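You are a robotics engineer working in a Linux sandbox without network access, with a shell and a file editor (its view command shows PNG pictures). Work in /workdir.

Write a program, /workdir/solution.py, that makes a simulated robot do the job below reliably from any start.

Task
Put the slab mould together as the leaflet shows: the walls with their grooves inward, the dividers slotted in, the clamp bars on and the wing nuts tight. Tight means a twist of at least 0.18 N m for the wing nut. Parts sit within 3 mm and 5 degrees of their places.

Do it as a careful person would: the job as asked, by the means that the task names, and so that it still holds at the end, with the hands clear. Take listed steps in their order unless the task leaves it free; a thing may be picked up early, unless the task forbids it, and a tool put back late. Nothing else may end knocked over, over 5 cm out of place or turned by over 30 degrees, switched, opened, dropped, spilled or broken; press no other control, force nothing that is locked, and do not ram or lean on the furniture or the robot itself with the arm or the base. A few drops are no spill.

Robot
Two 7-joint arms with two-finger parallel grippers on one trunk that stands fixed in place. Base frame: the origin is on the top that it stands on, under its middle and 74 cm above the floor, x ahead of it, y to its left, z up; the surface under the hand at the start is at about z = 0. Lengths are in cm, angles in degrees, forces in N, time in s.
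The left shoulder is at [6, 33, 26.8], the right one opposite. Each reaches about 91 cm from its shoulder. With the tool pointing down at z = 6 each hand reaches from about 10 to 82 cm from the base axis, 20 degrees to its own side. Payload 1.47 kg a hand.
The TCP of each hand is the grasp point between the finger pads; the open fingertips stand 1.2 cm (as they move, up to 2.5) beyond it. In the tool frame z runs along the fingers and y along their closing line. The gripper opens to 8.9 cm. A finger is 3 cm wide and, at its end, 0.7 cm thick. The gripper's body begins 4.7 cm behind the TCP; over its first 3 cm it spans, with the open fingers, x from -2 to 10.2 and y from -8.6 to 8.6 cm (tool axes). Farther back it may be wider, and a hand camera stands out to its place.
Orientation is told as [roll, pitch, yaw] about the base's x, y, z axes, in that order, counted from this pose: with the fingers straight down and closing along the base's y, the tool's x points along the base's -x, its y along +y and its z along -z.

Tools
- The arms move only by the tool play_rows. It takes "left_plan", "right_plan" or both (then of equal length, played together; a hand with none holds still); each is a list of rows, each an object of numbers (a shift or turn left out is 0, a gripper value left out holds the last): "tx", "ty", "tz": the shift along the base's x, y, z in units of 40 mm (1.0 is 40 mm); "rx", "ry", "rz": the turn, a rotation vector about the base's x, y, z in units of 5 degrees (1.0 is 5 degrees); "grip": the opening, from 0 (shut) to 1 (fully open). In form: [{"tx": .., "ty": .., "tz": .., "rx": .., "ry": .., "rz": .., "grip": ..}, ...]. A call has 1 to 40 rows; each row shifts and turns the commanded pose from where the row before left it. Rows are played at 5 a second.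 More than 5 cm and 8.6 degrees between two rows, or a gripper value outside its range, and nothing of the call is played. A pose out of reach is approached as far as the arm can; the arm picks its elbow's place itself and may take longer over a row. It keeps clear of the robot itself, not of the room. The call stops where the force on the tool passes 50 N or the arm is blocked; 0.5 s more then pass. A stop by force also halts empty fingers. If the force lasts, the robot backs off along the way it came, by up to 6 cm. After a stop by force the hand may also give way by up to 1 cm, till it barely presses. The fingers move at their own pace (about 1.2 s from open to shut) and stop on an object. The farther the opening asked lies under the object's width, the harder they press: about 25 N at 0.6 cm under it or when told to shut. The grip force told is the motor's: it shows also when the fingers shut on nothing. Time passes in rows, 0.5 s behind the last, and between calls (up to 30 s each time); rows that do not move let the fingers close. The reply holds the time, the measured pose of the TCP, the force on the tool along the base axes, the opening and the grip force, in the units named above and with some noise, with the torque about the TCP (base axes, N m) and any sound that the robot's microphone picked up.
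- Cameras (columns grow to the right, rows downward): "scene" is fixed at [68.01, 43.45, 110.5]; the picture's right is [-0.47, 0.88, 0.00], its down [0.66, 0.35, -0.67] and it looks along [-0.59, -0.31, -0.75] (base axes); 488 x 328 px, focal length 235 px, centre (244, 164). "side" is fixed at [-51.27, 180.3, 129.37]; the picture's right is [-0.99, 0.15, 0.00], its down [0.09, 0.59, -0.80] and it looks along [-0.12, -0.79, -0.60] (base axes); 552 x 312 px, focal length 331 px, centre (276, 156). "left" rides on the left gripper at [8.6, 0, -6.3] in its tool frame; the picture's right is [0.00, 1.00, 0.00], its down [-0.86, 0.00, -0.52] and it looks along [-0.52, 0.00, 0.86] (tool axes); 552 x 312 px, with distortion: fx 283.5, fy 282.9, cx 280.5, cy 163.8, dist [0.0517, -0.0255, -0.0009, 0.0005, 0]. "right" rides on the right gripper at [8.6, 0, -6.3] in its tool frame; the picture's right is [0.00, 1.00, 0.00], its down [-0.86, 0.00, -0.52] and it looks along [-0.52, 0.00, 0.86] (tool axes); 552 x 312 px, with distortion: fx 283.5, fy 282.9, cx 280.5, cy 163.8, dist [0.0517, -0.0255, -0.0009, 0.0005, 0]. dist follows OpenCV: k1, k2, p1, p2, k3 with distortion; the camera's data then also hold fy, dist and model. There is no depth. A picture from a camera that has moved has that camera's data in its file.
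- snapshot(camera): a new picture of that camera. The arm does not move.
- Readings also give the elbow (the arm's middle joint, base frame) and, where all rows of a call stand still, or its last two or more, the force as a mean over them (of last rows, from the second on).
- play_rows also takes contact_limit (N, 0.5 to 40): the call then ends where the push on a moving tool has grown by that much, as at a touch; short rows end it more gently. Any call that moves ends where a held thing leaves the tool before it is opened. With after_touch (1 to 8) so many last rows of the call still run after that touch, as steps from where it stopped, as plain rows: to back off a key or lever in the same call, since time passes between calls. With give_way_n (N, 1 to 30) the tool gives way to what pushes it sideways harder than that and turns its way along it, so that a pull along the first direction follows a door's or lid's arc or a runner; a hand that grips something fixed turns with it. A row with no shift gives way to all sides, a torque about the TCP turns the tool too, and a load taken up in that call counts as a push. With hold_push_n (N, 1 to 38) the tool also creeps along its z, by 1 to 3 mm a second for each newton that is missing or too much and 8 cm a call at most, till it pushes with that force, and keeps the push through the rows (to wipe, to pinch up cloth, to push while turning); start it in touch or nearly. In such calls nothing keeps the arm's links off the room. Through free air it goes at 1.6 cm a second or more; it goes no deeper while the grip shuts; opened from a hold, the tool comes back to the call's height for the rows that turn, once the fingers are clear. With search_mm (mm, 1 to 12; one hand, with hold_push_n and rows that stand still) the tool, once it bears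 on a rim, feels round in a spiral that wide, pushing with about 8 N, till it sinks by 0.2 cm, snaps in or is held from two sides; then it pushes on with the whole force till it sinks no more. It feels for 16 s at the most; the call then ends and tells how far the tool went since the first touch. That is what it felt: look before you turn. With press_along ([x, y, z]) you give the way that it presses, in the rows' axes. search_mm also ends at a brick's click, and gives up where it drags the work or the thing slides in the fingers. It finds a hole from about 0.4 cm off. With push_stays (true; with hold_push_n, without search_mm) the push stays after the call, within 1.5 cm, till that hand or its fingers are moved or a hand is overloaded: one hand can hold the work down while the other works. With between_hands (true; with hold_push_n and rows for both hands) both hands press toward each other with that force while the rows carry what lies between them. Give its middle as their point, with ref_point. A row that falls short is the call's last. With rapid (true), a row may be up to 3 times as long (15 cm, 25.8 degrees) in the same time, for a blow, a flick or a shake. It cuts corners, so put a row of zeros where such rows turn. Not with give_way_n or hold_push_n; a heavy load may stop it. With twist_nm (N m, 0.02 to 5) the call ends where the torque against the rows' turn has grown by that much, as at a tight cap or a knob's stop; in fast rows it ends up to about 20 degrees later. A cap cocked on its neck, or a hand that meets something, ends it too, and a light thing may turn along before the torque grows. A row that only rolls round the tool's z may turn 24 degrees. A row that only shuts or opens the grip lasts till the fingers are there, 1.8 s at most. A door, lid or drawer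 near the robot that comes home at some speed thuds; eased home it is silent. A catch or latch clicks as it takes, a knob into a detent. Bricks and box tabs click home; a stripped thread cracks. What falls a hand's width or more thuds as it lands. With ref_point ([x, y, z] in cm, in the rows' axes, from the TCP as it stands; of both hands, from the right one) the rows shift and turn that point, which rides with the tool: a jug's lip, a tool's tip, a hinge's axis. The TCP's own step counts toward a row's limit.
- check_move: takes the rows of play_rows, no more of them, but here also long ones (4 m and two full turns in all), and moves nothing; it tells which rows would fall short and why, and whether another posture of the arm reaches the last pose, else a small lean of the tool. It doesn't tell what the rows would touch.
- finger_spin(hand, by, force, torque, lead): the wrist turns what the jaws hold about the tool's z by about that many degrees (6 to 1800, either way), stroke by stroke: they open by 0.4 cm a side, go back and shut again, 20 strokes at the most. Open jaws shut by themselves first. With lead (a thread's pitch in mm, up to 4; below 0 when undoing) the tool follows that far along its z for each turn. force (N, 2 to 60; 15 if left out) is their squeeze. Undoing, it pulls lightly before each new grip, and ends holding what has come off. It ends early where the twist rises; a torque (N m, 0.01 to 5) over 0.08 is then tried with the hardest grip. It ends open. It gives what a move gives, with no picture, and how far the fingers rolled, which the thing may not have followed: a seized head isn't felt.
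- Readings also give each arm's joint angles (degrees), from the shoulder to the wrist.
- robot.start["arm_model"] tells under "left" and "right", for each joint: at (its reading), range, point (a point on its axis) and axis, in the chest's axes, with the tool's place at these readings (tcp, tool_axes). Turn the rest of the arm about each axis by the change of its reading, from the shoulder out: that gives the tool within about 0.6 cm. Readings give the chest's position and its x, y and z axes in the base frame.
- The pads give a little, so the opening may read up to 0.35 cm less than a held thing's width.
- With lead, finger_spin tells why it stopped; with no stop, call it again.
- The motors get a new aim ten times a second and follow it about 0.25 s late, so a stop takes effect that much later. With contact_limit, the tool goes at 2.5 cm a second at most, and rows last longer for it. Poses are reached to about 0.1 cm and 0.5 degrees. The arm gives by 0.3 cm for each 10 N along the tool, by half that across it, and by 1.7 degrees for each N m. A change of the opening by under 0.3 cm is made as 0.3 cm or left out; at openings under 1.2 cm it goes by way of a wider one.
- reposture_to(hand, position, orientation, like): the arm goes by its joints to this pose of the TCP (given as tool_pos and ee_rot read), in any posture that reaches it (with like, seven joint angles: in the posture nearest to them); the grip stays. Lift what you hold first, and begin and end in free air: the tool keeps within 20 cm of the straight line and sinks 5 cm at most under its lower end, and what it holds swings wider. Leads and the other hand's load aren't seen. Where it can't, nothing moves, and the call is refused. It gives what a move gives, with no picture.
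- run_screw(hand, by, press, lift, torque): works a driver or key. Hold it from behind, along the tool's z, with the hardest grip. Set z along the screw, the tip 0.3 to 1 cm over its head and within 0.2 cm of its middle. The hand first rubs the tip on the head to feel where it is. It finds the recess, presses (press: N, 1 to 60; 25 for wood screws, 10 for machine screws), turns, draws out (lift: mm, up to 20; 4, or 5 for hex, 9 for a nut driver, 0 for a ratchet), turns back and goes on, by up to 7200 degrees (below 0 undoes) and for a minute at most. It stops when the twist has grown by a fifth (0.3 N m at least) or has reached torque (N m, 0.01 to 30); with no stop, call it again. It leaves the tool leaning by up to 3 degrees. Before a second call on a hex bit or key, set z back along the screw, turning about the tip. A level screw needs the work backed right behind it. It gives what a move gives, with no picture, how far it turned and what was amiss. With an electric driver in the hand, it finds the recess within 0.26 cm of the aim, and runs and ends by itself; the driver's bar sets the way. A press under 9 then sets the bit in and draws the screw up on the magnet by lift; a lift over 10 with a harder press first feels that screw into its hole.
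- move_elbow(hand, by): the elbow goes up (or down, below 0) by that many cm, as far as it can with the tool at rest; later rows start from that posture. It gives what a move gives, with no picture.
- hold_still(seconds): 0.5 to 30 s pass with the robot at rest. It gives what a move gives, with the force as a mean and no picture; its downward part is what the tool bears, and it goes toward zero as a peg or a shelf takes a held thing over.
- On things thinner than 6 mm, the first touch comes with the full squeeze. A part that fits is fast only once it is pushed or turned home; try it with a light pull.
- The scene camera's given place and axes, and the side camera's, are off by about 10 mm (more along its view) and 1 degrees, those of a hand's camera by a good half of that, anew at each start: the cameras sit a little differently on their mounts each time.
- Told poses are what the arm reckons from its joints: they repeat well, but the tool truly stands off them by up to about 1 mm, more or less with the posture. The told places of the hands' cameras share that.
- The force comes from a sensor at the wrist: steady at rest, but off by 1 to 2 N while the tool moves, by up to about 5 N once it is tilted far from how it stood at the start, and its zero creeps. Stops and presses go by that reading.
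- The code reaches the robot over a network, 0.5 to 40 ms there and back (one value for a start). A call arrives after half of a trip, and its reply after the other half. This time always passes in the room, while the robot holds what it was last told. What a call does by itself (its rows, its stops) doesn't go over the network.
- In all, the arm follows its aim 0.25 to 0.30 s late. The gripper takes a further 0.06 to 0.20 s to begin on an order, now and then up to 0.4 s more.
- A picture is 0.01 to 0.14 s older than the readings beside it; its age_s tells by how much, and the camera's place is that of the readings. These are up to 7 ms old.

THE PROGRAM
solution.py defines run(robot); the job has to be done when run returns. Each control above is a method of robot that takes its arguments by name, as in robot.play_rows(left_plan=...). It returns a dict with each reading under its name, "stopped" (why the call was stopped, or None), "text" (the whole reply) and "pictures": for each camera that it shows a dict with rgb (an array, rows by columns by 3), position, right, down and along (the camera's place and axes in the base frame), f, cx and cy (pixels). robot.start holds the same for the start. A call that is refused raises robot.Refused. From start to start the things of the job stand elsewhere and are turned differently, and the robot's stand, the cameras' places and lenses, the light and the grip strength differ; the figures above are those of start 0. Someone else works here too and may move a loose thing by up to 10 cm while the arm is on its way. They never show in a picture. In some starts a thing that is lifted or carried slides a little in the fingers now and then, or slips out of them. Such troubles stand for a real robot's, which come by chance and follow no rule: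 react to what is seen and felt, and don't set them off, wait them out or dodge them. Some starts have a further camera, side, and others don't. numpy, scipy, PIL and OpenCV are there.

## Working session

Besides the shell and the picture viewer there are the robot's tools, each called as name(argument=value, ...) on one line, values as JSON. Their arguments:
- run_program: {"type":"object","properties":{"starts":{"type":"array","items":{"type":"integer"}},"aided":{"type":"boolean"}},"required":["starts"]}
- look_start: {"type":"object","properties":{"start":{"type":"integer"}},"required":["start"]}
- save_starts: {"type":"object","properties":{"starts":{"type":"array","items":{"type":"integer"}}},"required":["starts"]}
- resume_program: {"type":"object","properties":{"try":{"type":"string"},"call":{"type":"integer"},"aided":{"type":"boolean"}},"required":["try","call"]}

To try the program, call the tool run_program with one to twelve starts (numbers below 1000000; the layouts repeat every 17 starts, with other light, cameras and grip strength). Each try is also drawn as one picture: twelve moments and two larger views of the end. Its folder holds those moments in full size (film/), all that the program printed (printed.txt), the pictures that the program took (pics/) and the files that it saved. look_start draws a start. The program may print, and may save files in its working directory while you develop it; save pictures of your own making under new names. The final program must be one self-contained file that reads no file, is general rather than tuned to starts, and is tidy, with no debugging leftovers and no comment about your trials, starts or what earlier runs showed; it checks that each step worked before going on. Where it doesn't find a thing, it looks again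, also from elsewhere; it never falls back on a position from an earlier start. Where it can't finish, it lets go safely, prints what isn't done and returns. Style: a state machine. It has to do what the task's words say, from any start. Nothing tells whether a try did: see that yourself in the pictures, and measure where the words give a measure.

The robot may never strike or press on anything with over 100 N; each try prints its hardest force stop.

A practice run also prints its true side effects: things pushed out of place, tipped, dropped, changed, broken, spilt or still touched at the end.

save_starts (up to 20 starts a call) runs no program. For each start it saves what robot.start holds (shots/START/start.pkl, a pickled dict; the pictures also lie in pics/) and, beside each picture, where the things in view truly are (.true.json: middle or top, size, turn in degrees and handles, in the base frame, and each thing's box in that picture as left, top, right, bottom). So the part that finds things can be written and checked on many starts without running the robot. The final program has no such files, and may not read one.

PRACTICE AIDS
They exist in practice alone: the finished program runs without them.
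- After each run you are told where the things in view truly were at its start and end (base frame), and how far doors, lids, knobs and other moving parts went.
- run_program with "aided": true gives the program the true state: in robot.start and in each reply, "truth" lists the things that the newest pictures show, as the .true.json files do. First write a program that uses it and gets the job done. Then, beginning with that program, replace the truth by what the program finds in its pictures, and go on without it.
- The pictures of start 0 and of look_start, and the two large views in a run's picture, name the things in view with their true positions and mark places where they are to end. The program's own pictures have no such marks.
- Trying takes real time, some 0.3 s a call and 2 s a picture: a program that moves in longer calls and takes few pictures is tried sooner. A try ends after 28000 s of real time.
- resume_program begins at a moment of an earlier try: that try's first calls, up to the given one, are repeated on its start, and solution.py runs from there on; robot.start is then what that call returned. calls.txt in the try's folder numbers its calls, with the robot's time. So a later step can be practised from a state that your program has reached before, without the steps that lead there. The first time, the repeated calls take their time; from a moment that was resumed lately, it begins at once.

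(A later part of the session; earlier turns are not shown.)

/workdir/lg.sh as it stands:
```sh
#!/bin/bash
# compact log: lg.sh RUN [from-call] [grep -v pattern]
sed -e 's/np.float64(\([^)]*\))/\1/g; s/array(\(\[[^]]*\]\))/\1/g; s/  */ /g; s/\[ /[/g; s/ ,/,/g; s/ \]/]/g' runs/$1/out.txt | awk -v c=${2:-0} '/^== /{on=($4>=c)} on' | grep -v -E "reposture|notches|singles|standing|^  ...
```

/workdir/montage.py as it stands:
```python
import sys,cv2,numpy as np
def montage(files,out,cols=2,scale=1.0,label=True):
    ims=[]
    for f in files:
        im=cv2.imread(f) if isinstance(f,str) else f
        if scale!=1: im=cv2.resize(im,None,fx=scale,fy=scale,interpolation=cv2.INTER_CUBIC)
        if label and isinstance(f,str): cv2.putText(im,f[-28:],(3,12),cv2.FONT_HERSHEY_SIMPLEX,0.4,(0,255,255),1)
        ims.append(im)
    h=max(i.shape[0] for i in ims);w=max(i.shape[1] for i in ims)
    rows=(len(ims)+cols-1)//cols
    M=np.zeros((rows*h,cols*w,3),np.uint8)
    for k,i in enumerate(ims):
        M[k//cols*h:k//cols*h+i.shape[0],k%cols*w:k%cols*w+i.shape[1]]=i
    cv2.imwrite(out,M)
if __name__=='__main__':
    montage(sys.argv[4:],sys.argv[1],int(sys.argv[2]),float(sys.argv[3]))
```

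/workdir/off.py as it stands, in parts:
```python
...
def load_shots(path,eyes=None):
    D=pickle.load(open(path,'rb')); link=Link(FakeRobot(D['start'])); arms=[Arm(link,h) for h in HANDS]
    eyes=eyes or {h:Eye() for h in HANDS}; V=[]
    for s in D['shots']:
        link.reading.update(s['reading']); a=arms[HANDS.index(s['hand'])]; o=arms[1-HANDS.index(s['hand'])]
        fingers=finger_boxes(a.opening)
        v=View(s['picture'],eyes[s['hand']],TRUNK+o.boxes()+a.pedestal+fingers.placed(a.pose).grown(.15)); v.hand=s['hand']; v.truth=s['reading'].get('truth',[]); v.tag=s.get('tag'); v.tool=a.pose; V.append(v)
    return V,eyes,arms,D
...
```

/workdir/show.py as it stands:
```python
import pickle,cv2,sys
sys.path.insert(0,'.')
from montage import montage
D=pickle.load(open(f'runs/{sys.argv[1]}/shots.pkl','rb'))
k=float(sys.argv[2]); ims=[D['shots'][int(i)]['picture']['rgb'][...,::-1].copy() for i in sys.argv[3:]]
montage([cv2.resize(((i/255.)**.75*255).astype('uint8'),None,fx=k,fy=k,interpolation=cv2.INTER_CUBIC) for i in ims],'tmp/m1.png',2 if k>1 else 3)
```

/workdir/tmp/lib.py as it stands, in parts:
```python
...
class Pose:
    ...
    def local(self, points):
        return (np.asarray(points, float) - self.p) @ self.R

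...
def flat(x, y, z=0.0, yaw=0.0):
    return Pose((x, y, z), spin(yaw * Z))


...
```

```bash
cd /workdir; R=$(ls runs | tail -1); echo $R; W=220 ./lg.sh $R 0 "way "
```

```text
037_start74
== search_near call 1300 real 0 clock 2615.4 shot 0
 truth [([31.0, -3.8, 3.2], -103.0, 102), ([22.3, 6.4, 9.3], 57.0, 0), ([43.5, -12.5, 9.3], -4.0, 0), ([44.3, 5.5, 9.3], 85.0, 0)]
 brass [(0.49, [31.2, -3.8, 3.2]), (0.22, [22.5, 3.9, 3.2]), (0.19, [22.0, -8.8, 3.2]), (0.19, [27.5, 8.2, 3.2]), (0.18, [22.0, -5.1, 3.2])]
 nut? q 0.75 [31.228 -3.825 3.2] [30.956 -3.85 3.267] 2
 nut? q 0.23 [27.978 -3.075 8.5] [27.563 -2.706 9.23] 4
 nut? q 0.13 [26.228 8.425 8.5] [26.39 8.689 4.727] 2
 nut? q 0.60 [30.956 -3.85 3.267] [30.918 -3.796 3.368] 5
 find wing nut [30.978 -3.825 2.] [([30.918, -3.796, 3.368], [-0.126, 0.905, -0.407])]
== choose call 1319 real 20 clock 2645.1 shot 7
 plan wing nut [30.918 -3.796 3.368] [('left', [-0.468, 3.52, -0.014], [0.126, -0.905, 0.407], 2.4, None, 0)] [] None
== hover call 1319 real 23 clock 2645.1 shot 7
 refit nut q 0.83 1 ([-0.022, -0.013, -0.], [0., 0., -0.057])
 relocated [30.871 -3.795 3.439] [-0.062 -0.025 0.091] [0.359 -1.313 -1.472]
== reach_down call 1332 real 40 clock 2677.8 shot 8
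 down False ([-0.055, -0.025, 0.285], [-0.114, -0.083, -0.059])
== push_part call 1334 real 43 clock 2682.5 shot 8
 pushed True [-2.973 0.399 0.] [-2.885 0.515 -1.105] [-0.7 0. 0.2] 
 TROUBLE the wing nut had to be pushed free
== search_near call 1336 real 48 clock 2687.4 shot 8
 truth [([29.8, -3.6, 3.2], -103.0, 102), ([22.3, 6.4, 9.3], 57.0, 0), ([43.5, -12.5, 9.3], -4.0, 0), ([44.3, 5.5, 9.3], 85.0, 0)]
 brass [(0.52, [30.1, -3.6, 3.2]), (0.22, [22.4, 4.1, 3.2]), (0.19, [27.6, 8.1, 3.2]), (0.18, [39.4, 7.9, 8.5]), (0.16, [21.9, -7.9, 3.2])]
 nut? q 0.74 [30.147 -3.645 3.2] [29.689 -3.623 3.226] 3
 nut? q 0.30 [21.897 -7.895 3.2] [23.201 -7.604 4.276] 2
 nut? q 0.25 [40.897 -9.645 8.5] [41.281 -9.097 7.135] 2
 nut? q 0.32 [21.897 -5.395 3.2] [23.273 -5.139 4.364] 2
 nut? q 0.31 [22.147 -2.895 3.2] [23.318 -2.993 3.925] 2
 nut? q 0.05 [25.897 -14.145 8.5] [26.066 -12.827 7.428] 3
 find wing nut [27.897 -3.395 2.] [([29.689, -3.623, 3.226], [-0.092, 0.907, -0.412])]
== choose call 1356 real 72 clock 2729.4 shot 12
 plan wing nut [29.689 -3.623 3.226] [('left', [-0.899, 2.886, -1.274], [0.092, -0.907, 0.412], 1.9, None, 0)] [] None
== hover call 1356 real 75 clock 2729.4 shot 12
 refit nut q 0.49 1 ([0.025, 0.116, 0.], [-0., -0., 0.051])
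 TROUBLE the wing nut is not where it was
== search_near call 1367 real 93 clock 2764.0 shot 13
 truth [([29.8, -3.6, 3.2], -103.0, 102), ([22.3, 6.4, 9.3], 57.0, 0), ([43.5, -12.5, 9.3], -4.0, 0), ([44.3, 5.5, 9.3], 85.0, 0)]
 brass [(0.5, [30.0, -3.8, 3.2]), (0.22, [22.2, 4.2, 3.2]), (0.2, [27.5, 8.2, 3.2]), (0.18, [21.7, -8.8, 3.2]), (0.16, [22.0, -4.1, 3.2])]
 nut? q 0.70 [29.952 -3.84 3.2] [29.686 -3.649 3.238] 3
 nut? q 0.30 [21.702 -8.84 3.2] [23. -8.397 4.408] 2
 nut? q 0.31 [21.952 -4.09 3.2] [23.116 -3.953 4.147] 2
 nut? q 0.31 [21.952 -6.59 3.2] [23.068 -6.201 4.213] 2
 nut? q 0.32 [22.202 1.66 3.2] [23.374 1.761 4.406] 2
 nut? q 0.30 [22.202 -1.84 3.2] [23.267 -1.725 4.578] 2
 nut? q 0.23 [26.452 -3.09 8.5] [26.055 -3.291 8.171] 4
 nut? q 0.07 [26.452 -14.09 8.5] [27.062 -13.448 6.478] 3
 find wing nut [29.702 -3.59 2.] [([29.686, -3.649, 3.238], [-0.086, 0.909, -0.408])]
== choose call 1385 real 119 clock 2803.7 shot 17
 plan wing nut [29.686 -3.649 3.238] [('left', [-0.884, 2.892, -1.264], [0.086, -0.909, 0.408], 1.9, None, 0)] [] None
== hover call 1385 real 122 clock 2803.7 shot 17
 refit nut q 0.81 1 ([0.027, 0.049, -0.], [0., 0., 0.036])
 relocated [29.721 -3.579 3.2] [0.043 0.082 -0.051] [0.826 0.561 1.091]
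== reach_down call 1397 real 143 clock 2840.2 shot 18
 down True ([-0.027, 0.14, 0.158], [-0.198, -0.225, 0.031])
 again ([-0.027, 0.14, 0.158], [-0.198, -0.225, 0.031]) [-1.1 -0.4 0.4]
== push_part call 1401 real 151 clock 2847.6 shot 18
 pushed True [-1.43 -0.454 0.] [-1.233 -0.53 -0.148] [2.2 0.9 3.7] 
 TROUBLE the wing nut had to be pushed free
== search_near call 1403 real 158 clock 2851.2 shot 18
 truth [([28.6, -3.8, 3.2], -103.0, 102), ([22.3, 6.4, 9.3], 57.0, 0), ([43.5, -12.5, 9.3], -4.0, 0), ([44.3, 5.5, 9.3], 85.0, 0)]
 brass [(0.52, [28.8, -4.0, 3.2]), (0.22, [22.3, 4.2, 3.2]), (0.18, [27.5, 8.2, 3.2]), (0.16, [21.8, -9.0, 3.2]), (0.15, [32.3, -14.0, 3.2])]
 nut? q 0.78 [28.791 -4.033 3.2] [28.492 -3.87 3.119] 3
 nut? q 0.31 [21.791 -9.033 3.2] [23.058 -8.471 4.59] 2
 nut? q 0.31 [22.041 -4.533 3.2] [23.266 -4.352 4.21] 2
 nut? q 0.26 [25.291 -3.283 8.5] [24.976 -3.456 7.124] 4
 nut? q 0.07 [26.041 -14.283 8.5] [26.705 -13.997 6.771] 3
 find wing nut [28.291 -4.033 2.] [([28.492, -3.87, 3.119], [-0.091, 0.914, -0.396])]
== choose call 1423 real 185 clock 2892.6 shot 22
 plan wing nut [28.492 -3.87 3.119] [('left', [-0.233, 1.547, -1.06], [0.091, -0.914, 0.396], 2.7, None, 0)] [] [35.709 -24.955 3.276]
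== hover call 1423 real 188 clock 2892.6 shot 22
 refit nut q 0.85 1 ([0.087, 0.012, 0.], [0., 0., -0.108])
 relocated [28.618 -3.84 3.108] [0.14 0.043 -0.037] [1.384 1.23 1.387]
== reach_down call 1433 real 208 clock 2926.9 shot 23
 down False ([-0.035, 0.031, 0.278], [-0.017, -0.099, 0.197])
== pick_up call 1435 real 211 clock 2931.5 shot 23
 gripped 3.93 3.5366992760587648 ([0.015, 0.081, 0.298], [0., 0., -0.103])
== lay_down call 1439 real 231 clock 2940.6 shot 23
== search_near call 1447 real 250 clock 2962.4 shot 23
 truth [([37.3, -25.7, 1.4], 73.0, 102), ([22.3, 6.4, 9.3], 57.0, 0), ([43.5, -12.4, 9.3], -4.0, 0)]
 brass [(0.48, [36.8, -26.0, 0.9]), (0.33, [37.3, -25.7, 3.2]), (0.19, [28.3, -10.0, 8.5]), (0.19, [25.6, -14.0, 3.2]), (0.16, [28.1, -14.0, 3.2])]
 nut? q 0.75 [36.837 -25.983 0.9] [37.308 -25.732 1.427] 4
 nut? q 0.32 [25.587 -13.983 3.2] [25.472 -13.522 3.868] 2
 nut? q 0.33 [28.087 -13.983 3.2] [29.607 -13.664 4.802] 3
 nut? q 0.11 [35.837 -29.483 8.5] [35.918 -29.407 7.975] 4
 nut? q 0.13 [40.837 -27.483 8.5] [40.471 -27.042 8.025] 4
 nut? q 0.34 [39.587 -14.483 3.2] [40.299 -13.86 4.268] 4
 nut? q 0.34 [42.837 -14.233 3.2] [41.161 -13.76 3.37] 4
 nut? q 0.15 [34.087 -22.483 8.5] [34.361 -22.281 9.332] 4
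 nut? q 0.27 [31.337 -13.983 3.2] [31.415 -14.028 4.517] 4
 find wing nut [37.087 -24.983 2.] [([37.308, -25.732, 1.427], [-0.123, 0.923, -0.365])]
== choose call 1468 real 276 clock 3007.1 shot 27
 plan wing nut [37.308 -25.732 1.427] [('left', [-0.258, 1.605, 0.064], [0.123, -0.923, 0.365], 1.0, None, 0), ('right', [0., 0., 3.787], [0., 0., -1.], 0.8, [-9., 11., 8.2], 240)] [[40.023, -26.866, 9.244]] None
== hover call 1468 real 277 clock 3007.1 shot 27
 refit nut q 0.87 1 ([0.055, 0.039, -0.001], [-0., -0., -0.312])
 relocated [37.379 -25.669 1.396] [0.083 0.081 -0.02] [-0.164 0.791 -1.01]
== reach_down call 1479 real 295 clock 3043.3 shot 28
 down True ([0.08, 0.15, -1.262], [0.125, 0.066, 0.196])
 TROUBLE the fingers met something at the wing nut
== regroup call 1483 real 299 clock 3049.8 shot 28
== choose call 1484 real 301 clock 3052.9 shot 28
 plan wing nut [37.379 -25.669 1.396] [('left', [-0.268, 1.572, 0.055], [0.129, -0.917, 0.377], 1.0, None, 0), ('right', [0., 0., 3.787], [0., 0., -1.], 0.8, [-9., 11., 8.2], 240)] [[32.024, -26.851, 15.266]] None
== hover call 1484 real 302 clock 3052.9 shot 28
 refit nut q 0.88 1 ([-0.029, -0.137, 0.], [0., -0., -1.193])
 relocated [37.264 -25.98 1.441] [-0.133 -0.335 0.02] [7.672 -4.206 -1.724]
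== reach_down call 1490 real 309 clock 3065.5 shot 29
 down True ([0.028, 0.037, -1.098], [0.032, 0.095, -0.121])
 TROUBLE the fingers met something at the wing nut
== regroup call 1494 real 313 clock 3071.9 shot 29
== choose call 1495 real 314 clock 3075.2 shot 29
 plan wing nut [37.264 -25.98 1.441] [('left', [0.047, 1.765, 0.034], [-0.02, -0.935, 0.353], 4.0, None, 0), ('right', [0., 0., 3.787], [0., 0., -1.], 0.8, [-9., 11., 8.2], 240)] [[39.995, -26.931, 9.187]] None
== hover call 1495 real 315 clock 3075.2 shot 29
 refit nut q 0.86 1 ([0.009, -0.132, -0.], [0., -0., 1.367])
 relocated [37.331 -25.878 1.408] [0.091 0.086 0.035] [-7.463 6.651 4.309]
== reach_down call 1501 real 323 clock 3087.7 shot 30
 down True ([-0.005, 0.118, -0.952], [0.049, 0.194, -0.051])
 TROUBLE the fingers met something at the wing nut
== regroup call 1505 real 327 clock 3094.2 shot 30
== choose call 1506 real 329 clock 3097.5 shot 30
 plan wing nut [37.331 -25.878 1.408] [('left', [-0.277, 1.479, 0.013], [0.137, -0.898, 0.418], 4.0, None, 0), ('right', [0., 0., 3.787], [0., 0., -1.], 0.8, [-9., 11., 8.2], 240)] [[32.026, -26.806, 15.342]] None
== hover call 1506 real 330 clock 3097.5 shot 30
 refit nut q 0.87 1 ([-0.04, -0.139, -0.001], [0., -0., -1.172])
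 relocated [37.253 -25.966 1.449] [-0.103 -0.075 -0.028] [7.51 -6.733 -4.125]
== reach_down call 1512 real 336 clock 3110.3 shot 31
 down True ([0.053, 0.056, -1.162], [0.127, 0.063, 0.061])
 TROUBLE the fingers met something at the wing nut
== regroup call 1516 real 340 clock 3116.8 shot 31
== choose call 1517 real 342 clock 3120.1 shot 31
 plan wing nut [37.253 -25.966 1.449] [('left', [0.053, 1.974, -0.142], [-0.021, -0.842, 0.539], 4.8, None, 0), ('right', [0., 0., 3.787], [0., 0., -1.], 0.8, [-9., 11., 8.2], 240)] [[39.997, -26.876, 9.258]] None
== hover call 1517 real 343 clock 3120.1 shot 31
 refit nut q 0.89 1 ([0.033, -0.143, -0.], [0., 0., 0.609])
 relocated [37.344 -25.919 1.419] [0.106 0.042 0.012] [-9.374 5.599 4.306]
== reach_down call 1523 real 350 clock 3133.5 shot 32
 down True ([0.077, 0.008, -0.932], [-0.025, -0.097, 0.274])
 TROUBLE the fingers met something at the wing nut
== regroup call 1527 real 354 clock 3140.2 shot 32
== choose call 1528 real 355 clock 3143.5 shot 32
 plan wing nut [37.344 -25.919 1.419] [('left', [-0.364, 1.402, -0.784], [0.159, -0.969, 0.191], 5.7, None, 0), ('right', [0., 0., 3.787], [0., 0., -1.], 0.8, [-9., 11., 8.2], 240)] [[32.068, 20.7, 9.488]] None
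== hover call 1528 real 356 clock 3143.5 shot 32
 refit nut q 0.87 1 ([-0.002, -0.116, -0.001], [0., -0., -1.156])
 relocated [37.309 -25.944 1.451] [-0.04 -0. -0.] [8.376 -4.801 -5.162]
== reach_down call 1534 real 363 clock 3156.9 shot 33
 down True ([-0.195, 0.062, -0.913], [0.192, 0.25, 0.002])
 TROUBLE the fingers met something at the wing nut
== regroup call 1538 real 367 clock 3163.3 shot 33
== choose call 1539 real 368 clock 3166.1 shot 33
 plan wing nut [37.309 -25.944 1.451] [('right', [0.003, 2.358, 0.853], [-0.001, -0.987, 0.159], 5.6, None, 0), ('left', [0., 0., 3.787], [0., 0., -1.], 0.9, [-9., 11., 8.2], 90)] [[40.001, -29.002, 14.598]] None
== hover call 1539 real 369 clock 3166.1 shot 33
 refit nut q 0.87 1 ([-0.03, -0.144, -0.001], [0., -0., -1.083])
 relocated [37.262 -25.975 1.449] [-0.055 -0.037 -0.015] [-1.527 -0.302 1.003]
== reach_down call 1551 real 393 clock 3206.6 shot 34
 down True ([-0.056, -0.007, -0.251], [-0.032, -0.095, -0.083])
 again ([-0.096, -0.007, -0.261], [-0.032, -0.095, -0.083]) [1.2 -0.3 -0.3]
== pick_up call 1555 real 397 clock 3213.2 shot 34
 gripped 0.0 3.520298974099257 ([-0.356, -0.057, -0.791], [-0.061, 0.126, -0.062])
 TROUBLE the fingers missed the wing nut
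== search_near call 1559 real 401 clock 3219.4 shot 34
 truth [([37.3, -25.8, 1.4], 73.0, 102), ([43.5, -12.4, 9.3], -4.0, 0)]
 brass [(0.5, [37.0, -25.7, 0.9]), (0.32, [37.5, -26.0, 3.2]), (0.18, [29.0, -13.7, 8.5]), (0.16, [28.5, -14.0, 3.2]), (0.16, [26.3, -13.7, 3.2])]
 nut? q 0.84 [37.012 -25.725 0.9] [37.334 -25.802 1.333] 4
 nut? q 0.34 [28.512 -13.975 3.2] [30.23 -13.648 4.837] 3
 nut? q 0.33 [26.262 -13.725 3.2] [26.641 -13.423 4.781] 2
 nut? q 0.17 [34.262 -22.475 8.5] [34.633 -22.432 9.074] 4
 nut? q 0.12 [40.762 -27.975 8.5] [40.696 -27.618 8.191] 4
 nut? q 0.11 [35.762 -29.975 8.5] [35.992 -30.079 8.211] 4
 nut? q 0.19 [39.762 -22.475 8.5] [39.555 -22.094 8.877] 4
 nut? q 0.36 [39.512 -14.225 3.2] [40.304 -13.717 4.428] 4
 nut? q 0.33 [37.762 -14.225 8.5] [38.238 -14.117 6.419] 4
 find wing nut [37.262 -25.975 2.] [([37.334, -25.802, 1.333], [-0.154, 0.935, -0.318])]
== choose call 1572 real 416 clock 3238.4 shot 38
 plan wing nut [37.334 -25.802 1.333] [('left', [-0.356, 2.014, 0.445], [0.15, -0.848, 0.508], 8.1, None, 0), ('right', [0., 0., 3.787], [0., 0., -1.], 0.8, [-9., 11., 8.2], 240)] [[39.999, -26.67, 9.063]] None
== hover call 1572 real 417 clock 3238.4 shot 38
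 refit nut q 0.89 1 ([0.016, 0.03, 0.001], [-0., 0., 0.326])
 relocated [37.356 -25.747 1.335] [0.032 0.056 0.026] [-0.618 1.727 0.139]
== reach_down call 1586 real 436 clock 3273.8 shot 39
 down True ([0.241, -0.006, -1.193], [-0.094, 0.027, -0.159])
 TROUBLE the fingers met something at the wing nut
== regroup call 1590 real 440 clock 3280.1 shot 39
== choose call 1591 real 442 clock 3283.2 shot 39
 plan wing nut [37.356 -25.747 1.335] [('left', [-0.389, 1.945, 0.415], [0.168, -0.832, 0.529], 8.1, None, 0), ('right', [0., 0., 3.787], [0., 0., -1.], 0.8, [-9., 11., 8.2], 240)] [[31.997, -26.644, 15.114]] None
== hover call 1591 real 443 clock 3283.2 shot 39
 refit nut q 0.89 1 ([0.03, -0.02, 0.], [-0., -0., 0.226])
 relocated [37.375 -25.821 1.359] [0.006 -0.084 -0.001] [1.037 -1.899 0.222]
== reach_down call 1597 real 450 clock 3295.7 shot 40
 down True ([0.312, 0.017, -1.14], [0.094, -0.027, -0.044])
 TROUBLE the fingers met something at the wing nut
== regroup call 1601 real 454 clock 3302.0 shot 40
== choose call 1602 real 456 clock 3305.3 shot 40
 plan wing nut [37.375 -25.821 1.359] [('right', [-0.341, 1.767, -0.329], [0.143, -0.983, 0.114], 8.0, None, 0), ('left', [0., 0., 3.787], [0., 0., -1.], 0.9, [-9., 11., 8.2], 90)] [[39.957, -28.692, 9.178]] None
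== hover call 1602 real 457 clock 3305.3 shot 40
 refit nut q 0.86 1 ([-0.007, -0.012, -0.001], [-0., 0., 0.146])
 relocated [37.324 -25.812 1.332] [-0.055 0.015 -0.045] [-1.848 -0.417 0.328]
== reach_down call 1615 real 477 clock 3339.5 shot 41
 down True ([-0.234, 0.02, -0.885], [-0.242, -0.14, -0.042])
 TROUBLE the fingers met something at the wing nut
== regroup call 1619 real 482 clock 3346.0 shot 41
== choose call 1620 real 484 clock 3349.3 shot 41
 plan wing nut [37.324 -25.812 1.332] [('left', [-0.399, 1.631, -0.672], [0.171, -0.981, 0.097], 8.7, None, 0), ('right', [0., 0., 3.787], [0., 0., -1.], 0.8, [-9., 11., 8.2], 240)] [[40.058, -27.41, 15.333]] None
== hover call 1620 real 485 clock 3349.3 shot 41
 refit nut q 0.89 1 ([0.034, 0.01, -0.001], [0., -0., -0.135])
 relocated [37.379 -25.788 1.346] [0.072 0.037 0.052] [1.357 1.807 -1.271]
== reach_down call 1632 real 510 clock 3385.1 shot 42
 down True ([-0.172, 0.11, -0.937], [-0.037, 0.22, -0.074])
 TROUBLE the fingers met something at the wing nut
== regroup call 1636 real 514 clock 3391.7 shot 42
== choose call 1637 real 516 clock 3395.0 shot 42
 plan wing nut [37.379 -25.788 1.346] [('right', [-0.368, 2.172, 0.968], [0.157, -0.978, 0.134], 10.1, None, 0), ('left', [0., 0., 3.787], [0., 0., -1.], 0.9, [-9., 11., 8.2], 90)] [[39.991, -29.066, 14.606]] None
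== hover call 1637 real 517 clock 3395.0 shot 42
 refit nut q 0.89 1 ([-0.003, -0.023, -0.], [-0., 0., -0.047])
 relocated [37.327 -25.823 1.326] [-0.058 -0.039 -0.033] [0.137 -0.821 0.137]
== reach_down call 1650 real 542 clock 3435.6 shot 43
 down True ([-0.235, 0.059, -0.592], [-0.122, -0.068, 0.044])
 TROUBLE the fingers met something at the wing nut
== give_up call 1654 real 547 clock 3442.2 shot 43
end 547 43 setbacks 16
```

```bash
cd /workdir && python - <<'E'
import glob,re,collections
bad=[];n=0
for f in sorted(glob.glob('runs/03[23]_*/out.txt')):
    st=''
    for l in open(f):
        if l.startswith('== '): st=' '.join(l.split()[1:4:2])
        if 'singles' in l:
            L=eval(l.split('singles',1)[1].replace('np.float64',''))
            for i,(k,q,m,t) in enumerate(L):
                if m>40:
                    n+=1
                    if q<0.55: bad.append((f[5:16],st,i,k,q,m))
print(n,len(bad))
for b in bad: print(b)
E
python show.py 037_start74 1 22 23 24
```

```text
4203 35
('032_start52', 'tighten 1359', 0, 'long ', 0.03, 67)
('032_start61', 'check_part 358', 1, 'long ', 0.11, 169)
('032_start61', 'set_level 379', 1, 'long ', 0.14, 94)
('032_start61', 'line_up 386', 1, 'long ', 0.1, 145)
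('032_start61', 'line_up 386', 1, 'long ', 0.1, 145)
('032_start61', 'check_part 424', 1, 'long ', 0.07, 100)
('032_start61', 'line_up 453', 1, 'long ', 0.13, 189)
('032_start61', 'line_up 453', 1, 'long ', 0.1, 181)
('032_start61', 'check_part 496', 1, 'long ', 0.1, 189)
('032_start61', 'check_part 548', 1, 'long ', 0.04, 120)
('032_start61', 'set_level 561', 1, 'long ', 0.18, 143)
('032_start61', 'line_up 570', 1, 'long ', 0.04, 70)
('032_start61', 'line_up 570', 1, 'long ', 0.05, 82)
('032_start61', 'check_part 628', 1, 'long ', 0.05, 119)
('032_start61', 'set_level 641', 1, 'long ', 0.15, 174)
('032_start61', 'line_up 648', 1, 'long ', 0.08, 109)
('032_start61', 'line_up 648', 1, 'long ', 0.08, 108)
('032_start61', 'check_part 684', 1, 'long ', 0.07, 156)
('032_start61', 'set_level 766', 1, 'long ', 0.05, 148)
('032_start61', 'line_up 775', 1, 'long ', 0.15, 123)
('032_start61', 'line_up 775', 1, 'long ', 0.17, 126)
('032_start61', 'set_level 907', 1, 'long ', 0.05, 153)
('032_start61', 'line_up 917', 1, 'long ', 0.09, 140)
('032_start61', 'line_up 917', 1, 'long ', 0.16, 134)
('032_start61', 'set_level 1077', 1, 'long ', 0.02, 141)
('032_start61', 'set_level 1077', 7, 'clamp', 0.46, 41)
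('032_start61', 'line_up 1084', 1, 'long ', 0.06, 141)
('032_start61', 'line_up 1084', 1, 'long ', 0.07, 139)
('032_start61', 'line_up 1190', 1, 'long ', 0.09, 44)
('032_start61', 'tighten 1609', 7, 'clamp', 0.07, 132)
('032_start61', 'tighten 1651', 1, 'long ', 0.2, 75)
('032_start61', 'tighten 1708', 1, 'long ', 0.11, 47)
('032_start61', 'tighten 1866', 1, 'long ', 0.28, 64)
('032_start61', 'tighten 1892', 1, 'long ', 0.26, 88)
('033_start78', 'set_level 971', 4, 'two-s', 0.19, 41)
```

View /workdir/tmp/m1.png

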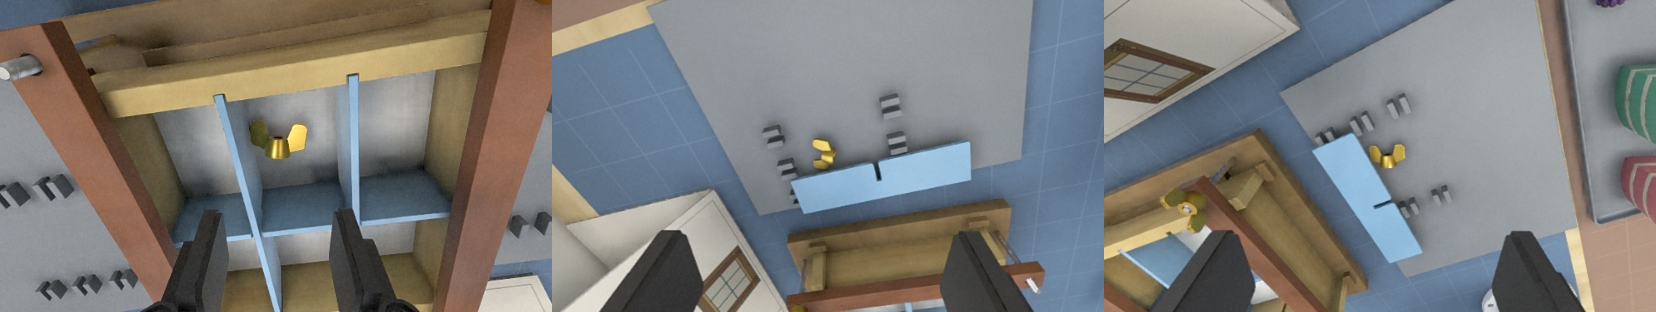

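```bash
cd /workdir && awk '/^== /{s=$2" "$4} /^     long wall/{print s, $0}' runs/032_start61/out.txt | head -24; cat > t62.py <<'E'
from off import *
V,eyes,arms,D=load_shots('runs/032_start61/shots.pkl')
for i in (50,60,80,len(V)-3):
    T=V[i].truth; b=[t for t in T if 'base' in t['name']]
    if not b: continue
    B=flat(*b[0]['centre'][:2],0,b[0]['yaw'])
    print(i,V[i].tag,[(B.local(t['centre']).round(2).tolist(),t.get('tilt')) for t in T if t['name']=='long wall'])
E
python t62.py
```

```text
check_part 162      long wall [-0.028 -0.002 -0.   ] -0.04
check_part 216      long wall [-0.026 -0.003 -0.   ] -0.01
check_part 260      long wall [ 0.004  0.019 -0.   ] -0.02
check_part 358      long wall [-0.042 -0.024 -0.   ] -0.12
check_part 424      long wall [-0.009 -0.003 -0.   ] 0.19
check_part 496      long wall [ 0.007 -0.018 -0.   ] 0.07
check_part 548      long wall [ 0.056 -0.018 -0.   ] 0.14
check_part 628      long wall [ 0.059  0.042 -0.   ] 0.04
check_part 684      long wall [ 0.059  0.03  -0.   ] -0.03
50 line_up [([-0.06, 8.81, 4.5], 0), ([-0.14, -8.82, 4.5], 0)]
60 line_up [([0.01, 9.41, 4.5], 18), ([-0.04, -8.81, 4.5], 0)]
80 search_near [([0.01, 9.41, 4.5], 18), ([-0.14, -8.82, 4.5], 0)]
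137 tighten [([0.01, 9.41, 4.5], 19), ([-0.03, -8.91, 4.5], 0)]
```

```bash
cd /workdir && W=200 ./lg.sh 032_start61 260 "way |refit" | head -75
```

```text
== check_part call 260 real 816 clock 483.2 shot 46
 mould q 0.93 n 625 [0.014 -0.004 0.034 0.112 0.153 -0.023] [0.003 0.006 0.007 0.036 0.021 0.017]
 long wall [0.004 0.019 -0.] -0.02
 long wall [0.013 -0.008 -0.] -0.11
 short wall [0.034 -0.058 -0.] 0.07
== choose call 263 real 820 clock 486.4 shot 47
 plan short wall [35.885 20.069 3.369] [('right', [1.5, -0., 4.825], [0., 0., -1.], 0.8, [-9., 0., 2.], 0)] [] None
== hover call 263 real 820 clock 486.4 shot 47
 relocated [35.947 19.973 3.276] [0.062 -0.096 -0.093] [-0. 0. 0.092]
== reach_down call 269 real 832 clock 499.1 shot 48
 down False ([-0.018, -0.062, 0.017], [0.062, 0.16, 0.219])
== pick_up call 271 real 835 clock 503.4 shot 48
 gripped 1.2 1.2 ([-0.018, -0.082, -0.003], [-0.039, 0.16, -0.281])
== set_level call 275 real 841 clock 508.3 shot 48
 mould q 0.87 n 618 [-0.004 0.012 0.03 0.035 0.041 0.088] [0.003 0.003 0.004 0.033 0.027 0.019]
 rest True [-0.8 0. 2.6] -0.082 ([-0.9, 0.3, 0.3], [-0.15, 0.01, 0.])
== line_up call 283 real 869 clock 525.8 shot 49
 mould q 0.71 n 242 [0.005 0.017 0.071 0.063 0.099 0.118] [0.005 0.009 0.007 0.053 0.045 0.031]
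 line up ([0.046, -0.142, 0.021], [0.105, 0.095, 0.438])
 mould q 0.84 n 216 [0.024 -0.014 0.05 0.058 0.151 -0.12] [0.006 0.009 0.008 0.054 0.047 0.037]
 line up ([0.008, 0.047, -0.04], [0.005, 0.1, -0.079])
== seat call 311 real 920 clock 556.1 shot 51
 peck [0 0 0] [-0.009 0.001 5.288] -0.02
 at -0.28 [-0. 0.001 4.718]
 peck [0. 0.06 0.] [0.029 0.066 5.29] -0.02
 at -0.0 [0.008 0.044 4.998]
 peck [0. -0.06 0.] [-0.015 -0.068 5.26] 0.08
 at -0.45 [-0.025 -0.068 4.55]
 pressed [0. 0.] 0.71 [[-3.411, 0.121, 1.3], [0.002, -0.04, -0.02]]
 pressed [0.09 0.] 1.01 [[-4.131, 0.484, 1.2], [-0.105, -0.106, -0.03]]
 pressed [-0.09 0.] 0.74 [[-1.004, 0.047, 0.3], [0.002, -0.03, 0.]]
 pressed [0.17 0.] 0.95 [[-7.143, 2.529, 2.1], [0.061, -0.027, -0.04]]
 pressed [-0.17 0.] 0.58 [[-0.62, 0.368, 0.], [-0.036, -0.072, -0.01]]
 pressed [0. 0.09] 0.9 [[-1.524, 0.421, -0.2], [-0.023, -0.141, 0.01]]
 pressed [0. -0.09] 0.65 [[-3.132, 0.536, 1.2], [-0.029, -0.012, -0.03]]
== let_go call 348 real 1025 clock 606.1 shot 51
 press short wall [-5.102 0. 7.483] -0.108 [-0.3 0.5 -0.2]
 press short wall [5.137 0. 7.478] -0.113 [-0.7 0.2 1.6]
== check_part call 358 real 1045 clock 622.5 shot 51
 mould q 0.70 n 569 [-0.071 0.036 0.039 -0.113 -0.042 -0.045] [0.003 0.011 0.008 0.051 0.027 0.026]
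 long wall [-0.042 -0.024 -0.] -0.12
 long wall [-0.01 -0.051 -0.] -0.11
 short wall [0.033 -0.077 -0.] 0.19
 short wall [-0.024 0.03 0.] 0.18
== choose call 361 real 1049 clock 625.7 shot 52
 plan two-slot divider [35.936 -30.056 3.021] [('left', [-1.5, 0., 4.188], [0., 0., -1.], 0.1, [0., 0., 2.6], 0)] [] None
== hover call 361 real 1050 clock 625.7 shot 52
 relocated [35.979 -30.153 3.004] [0.043 -0.098 -0.017] [0. 0. -0.059]
== reach_down call 373 real 1085 clock 662.3 shot 53
 down False ([0.012, 0.036, -0.106], [0.056, -0.018, 0.067])
== pick_up call 375 real 1089 clock 666.6 shot 53
 gripped 0.39 0.4 ([0.012, 0.036, -0.096], [0.056, -0.018, 0.067])
== set_level call 379 real 1100 clock 671.5 shot 53
 mould q 0.73 n 386 [-0.133 -0.009 0.136 -0.032 -0.087 0.051] [0.009 0.005 0.012 0.05 0.058 0.036]
 rest True [-0. 8.9 7.] -0.118 ([0.3, 0.1, 0.], [-0.05, 0.07, -0.01])
== line_up call 386 real 1138 clock 691.1 shot 54
 mould q 0.61 n 343 [-0.023 -0.094 0.107 -0.063 -0.009 0.02] [0.007 0.007 0.008 0.056 0.047 0.025]
 line up ([0.041, -0.007, -0.029], [-0.106, -0.093, -0.121])
 mould q 0.61 n 345 [-0.017 0.001 0.1 -0.072 -0.019 0.013] [0.007 0.006 0.007 0.056 0.044 0.024]
 line up ([0.035, 0.013, -0.076], [0.2, -0.013, 0.152])
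== seat call 399 real 1164 clock 704.1 shot 56
 peck [0 0 0] [0.003 0.021 4.708] -0.05
 at -0.45 [0.021 0.069 3.948]
 pressed [0. 0.] 0.02 [[0.119, -0.293, -0.1], [0.069, 0.024, 0.06]]
== let_go call 414 real 1216 clock 728.2 shot 56
 press two-slot divider [5.244 -0.004 6.87] -0.166 [1. 0.5 0.4]
 press two-slot divider [-5.244 -0.004 6.87] -0.196 [-1. 2.3 7.6]
== check_part call 424 real 1237 clock 743.8 shot 56
 mould q 0.78 n 530 [0.028 0.031 0.075 -0.136 -0.248 -0.138] [0.005 0.005 0.006 0.04 0.032 0.022]
 long wall [-0.009 -0.003 -0.] 0.19
 long wall [-0.082 -0.044 -0.] -0.07
 short wall [0.044 -0.077 -0.] 0.16
 short wall [-0.036 0.082 -0.] 0.01
 two-slot divider [0.099 0.02 0.] -0.02
== choose call 427 real 1243 clock 747.1 shot 57
```

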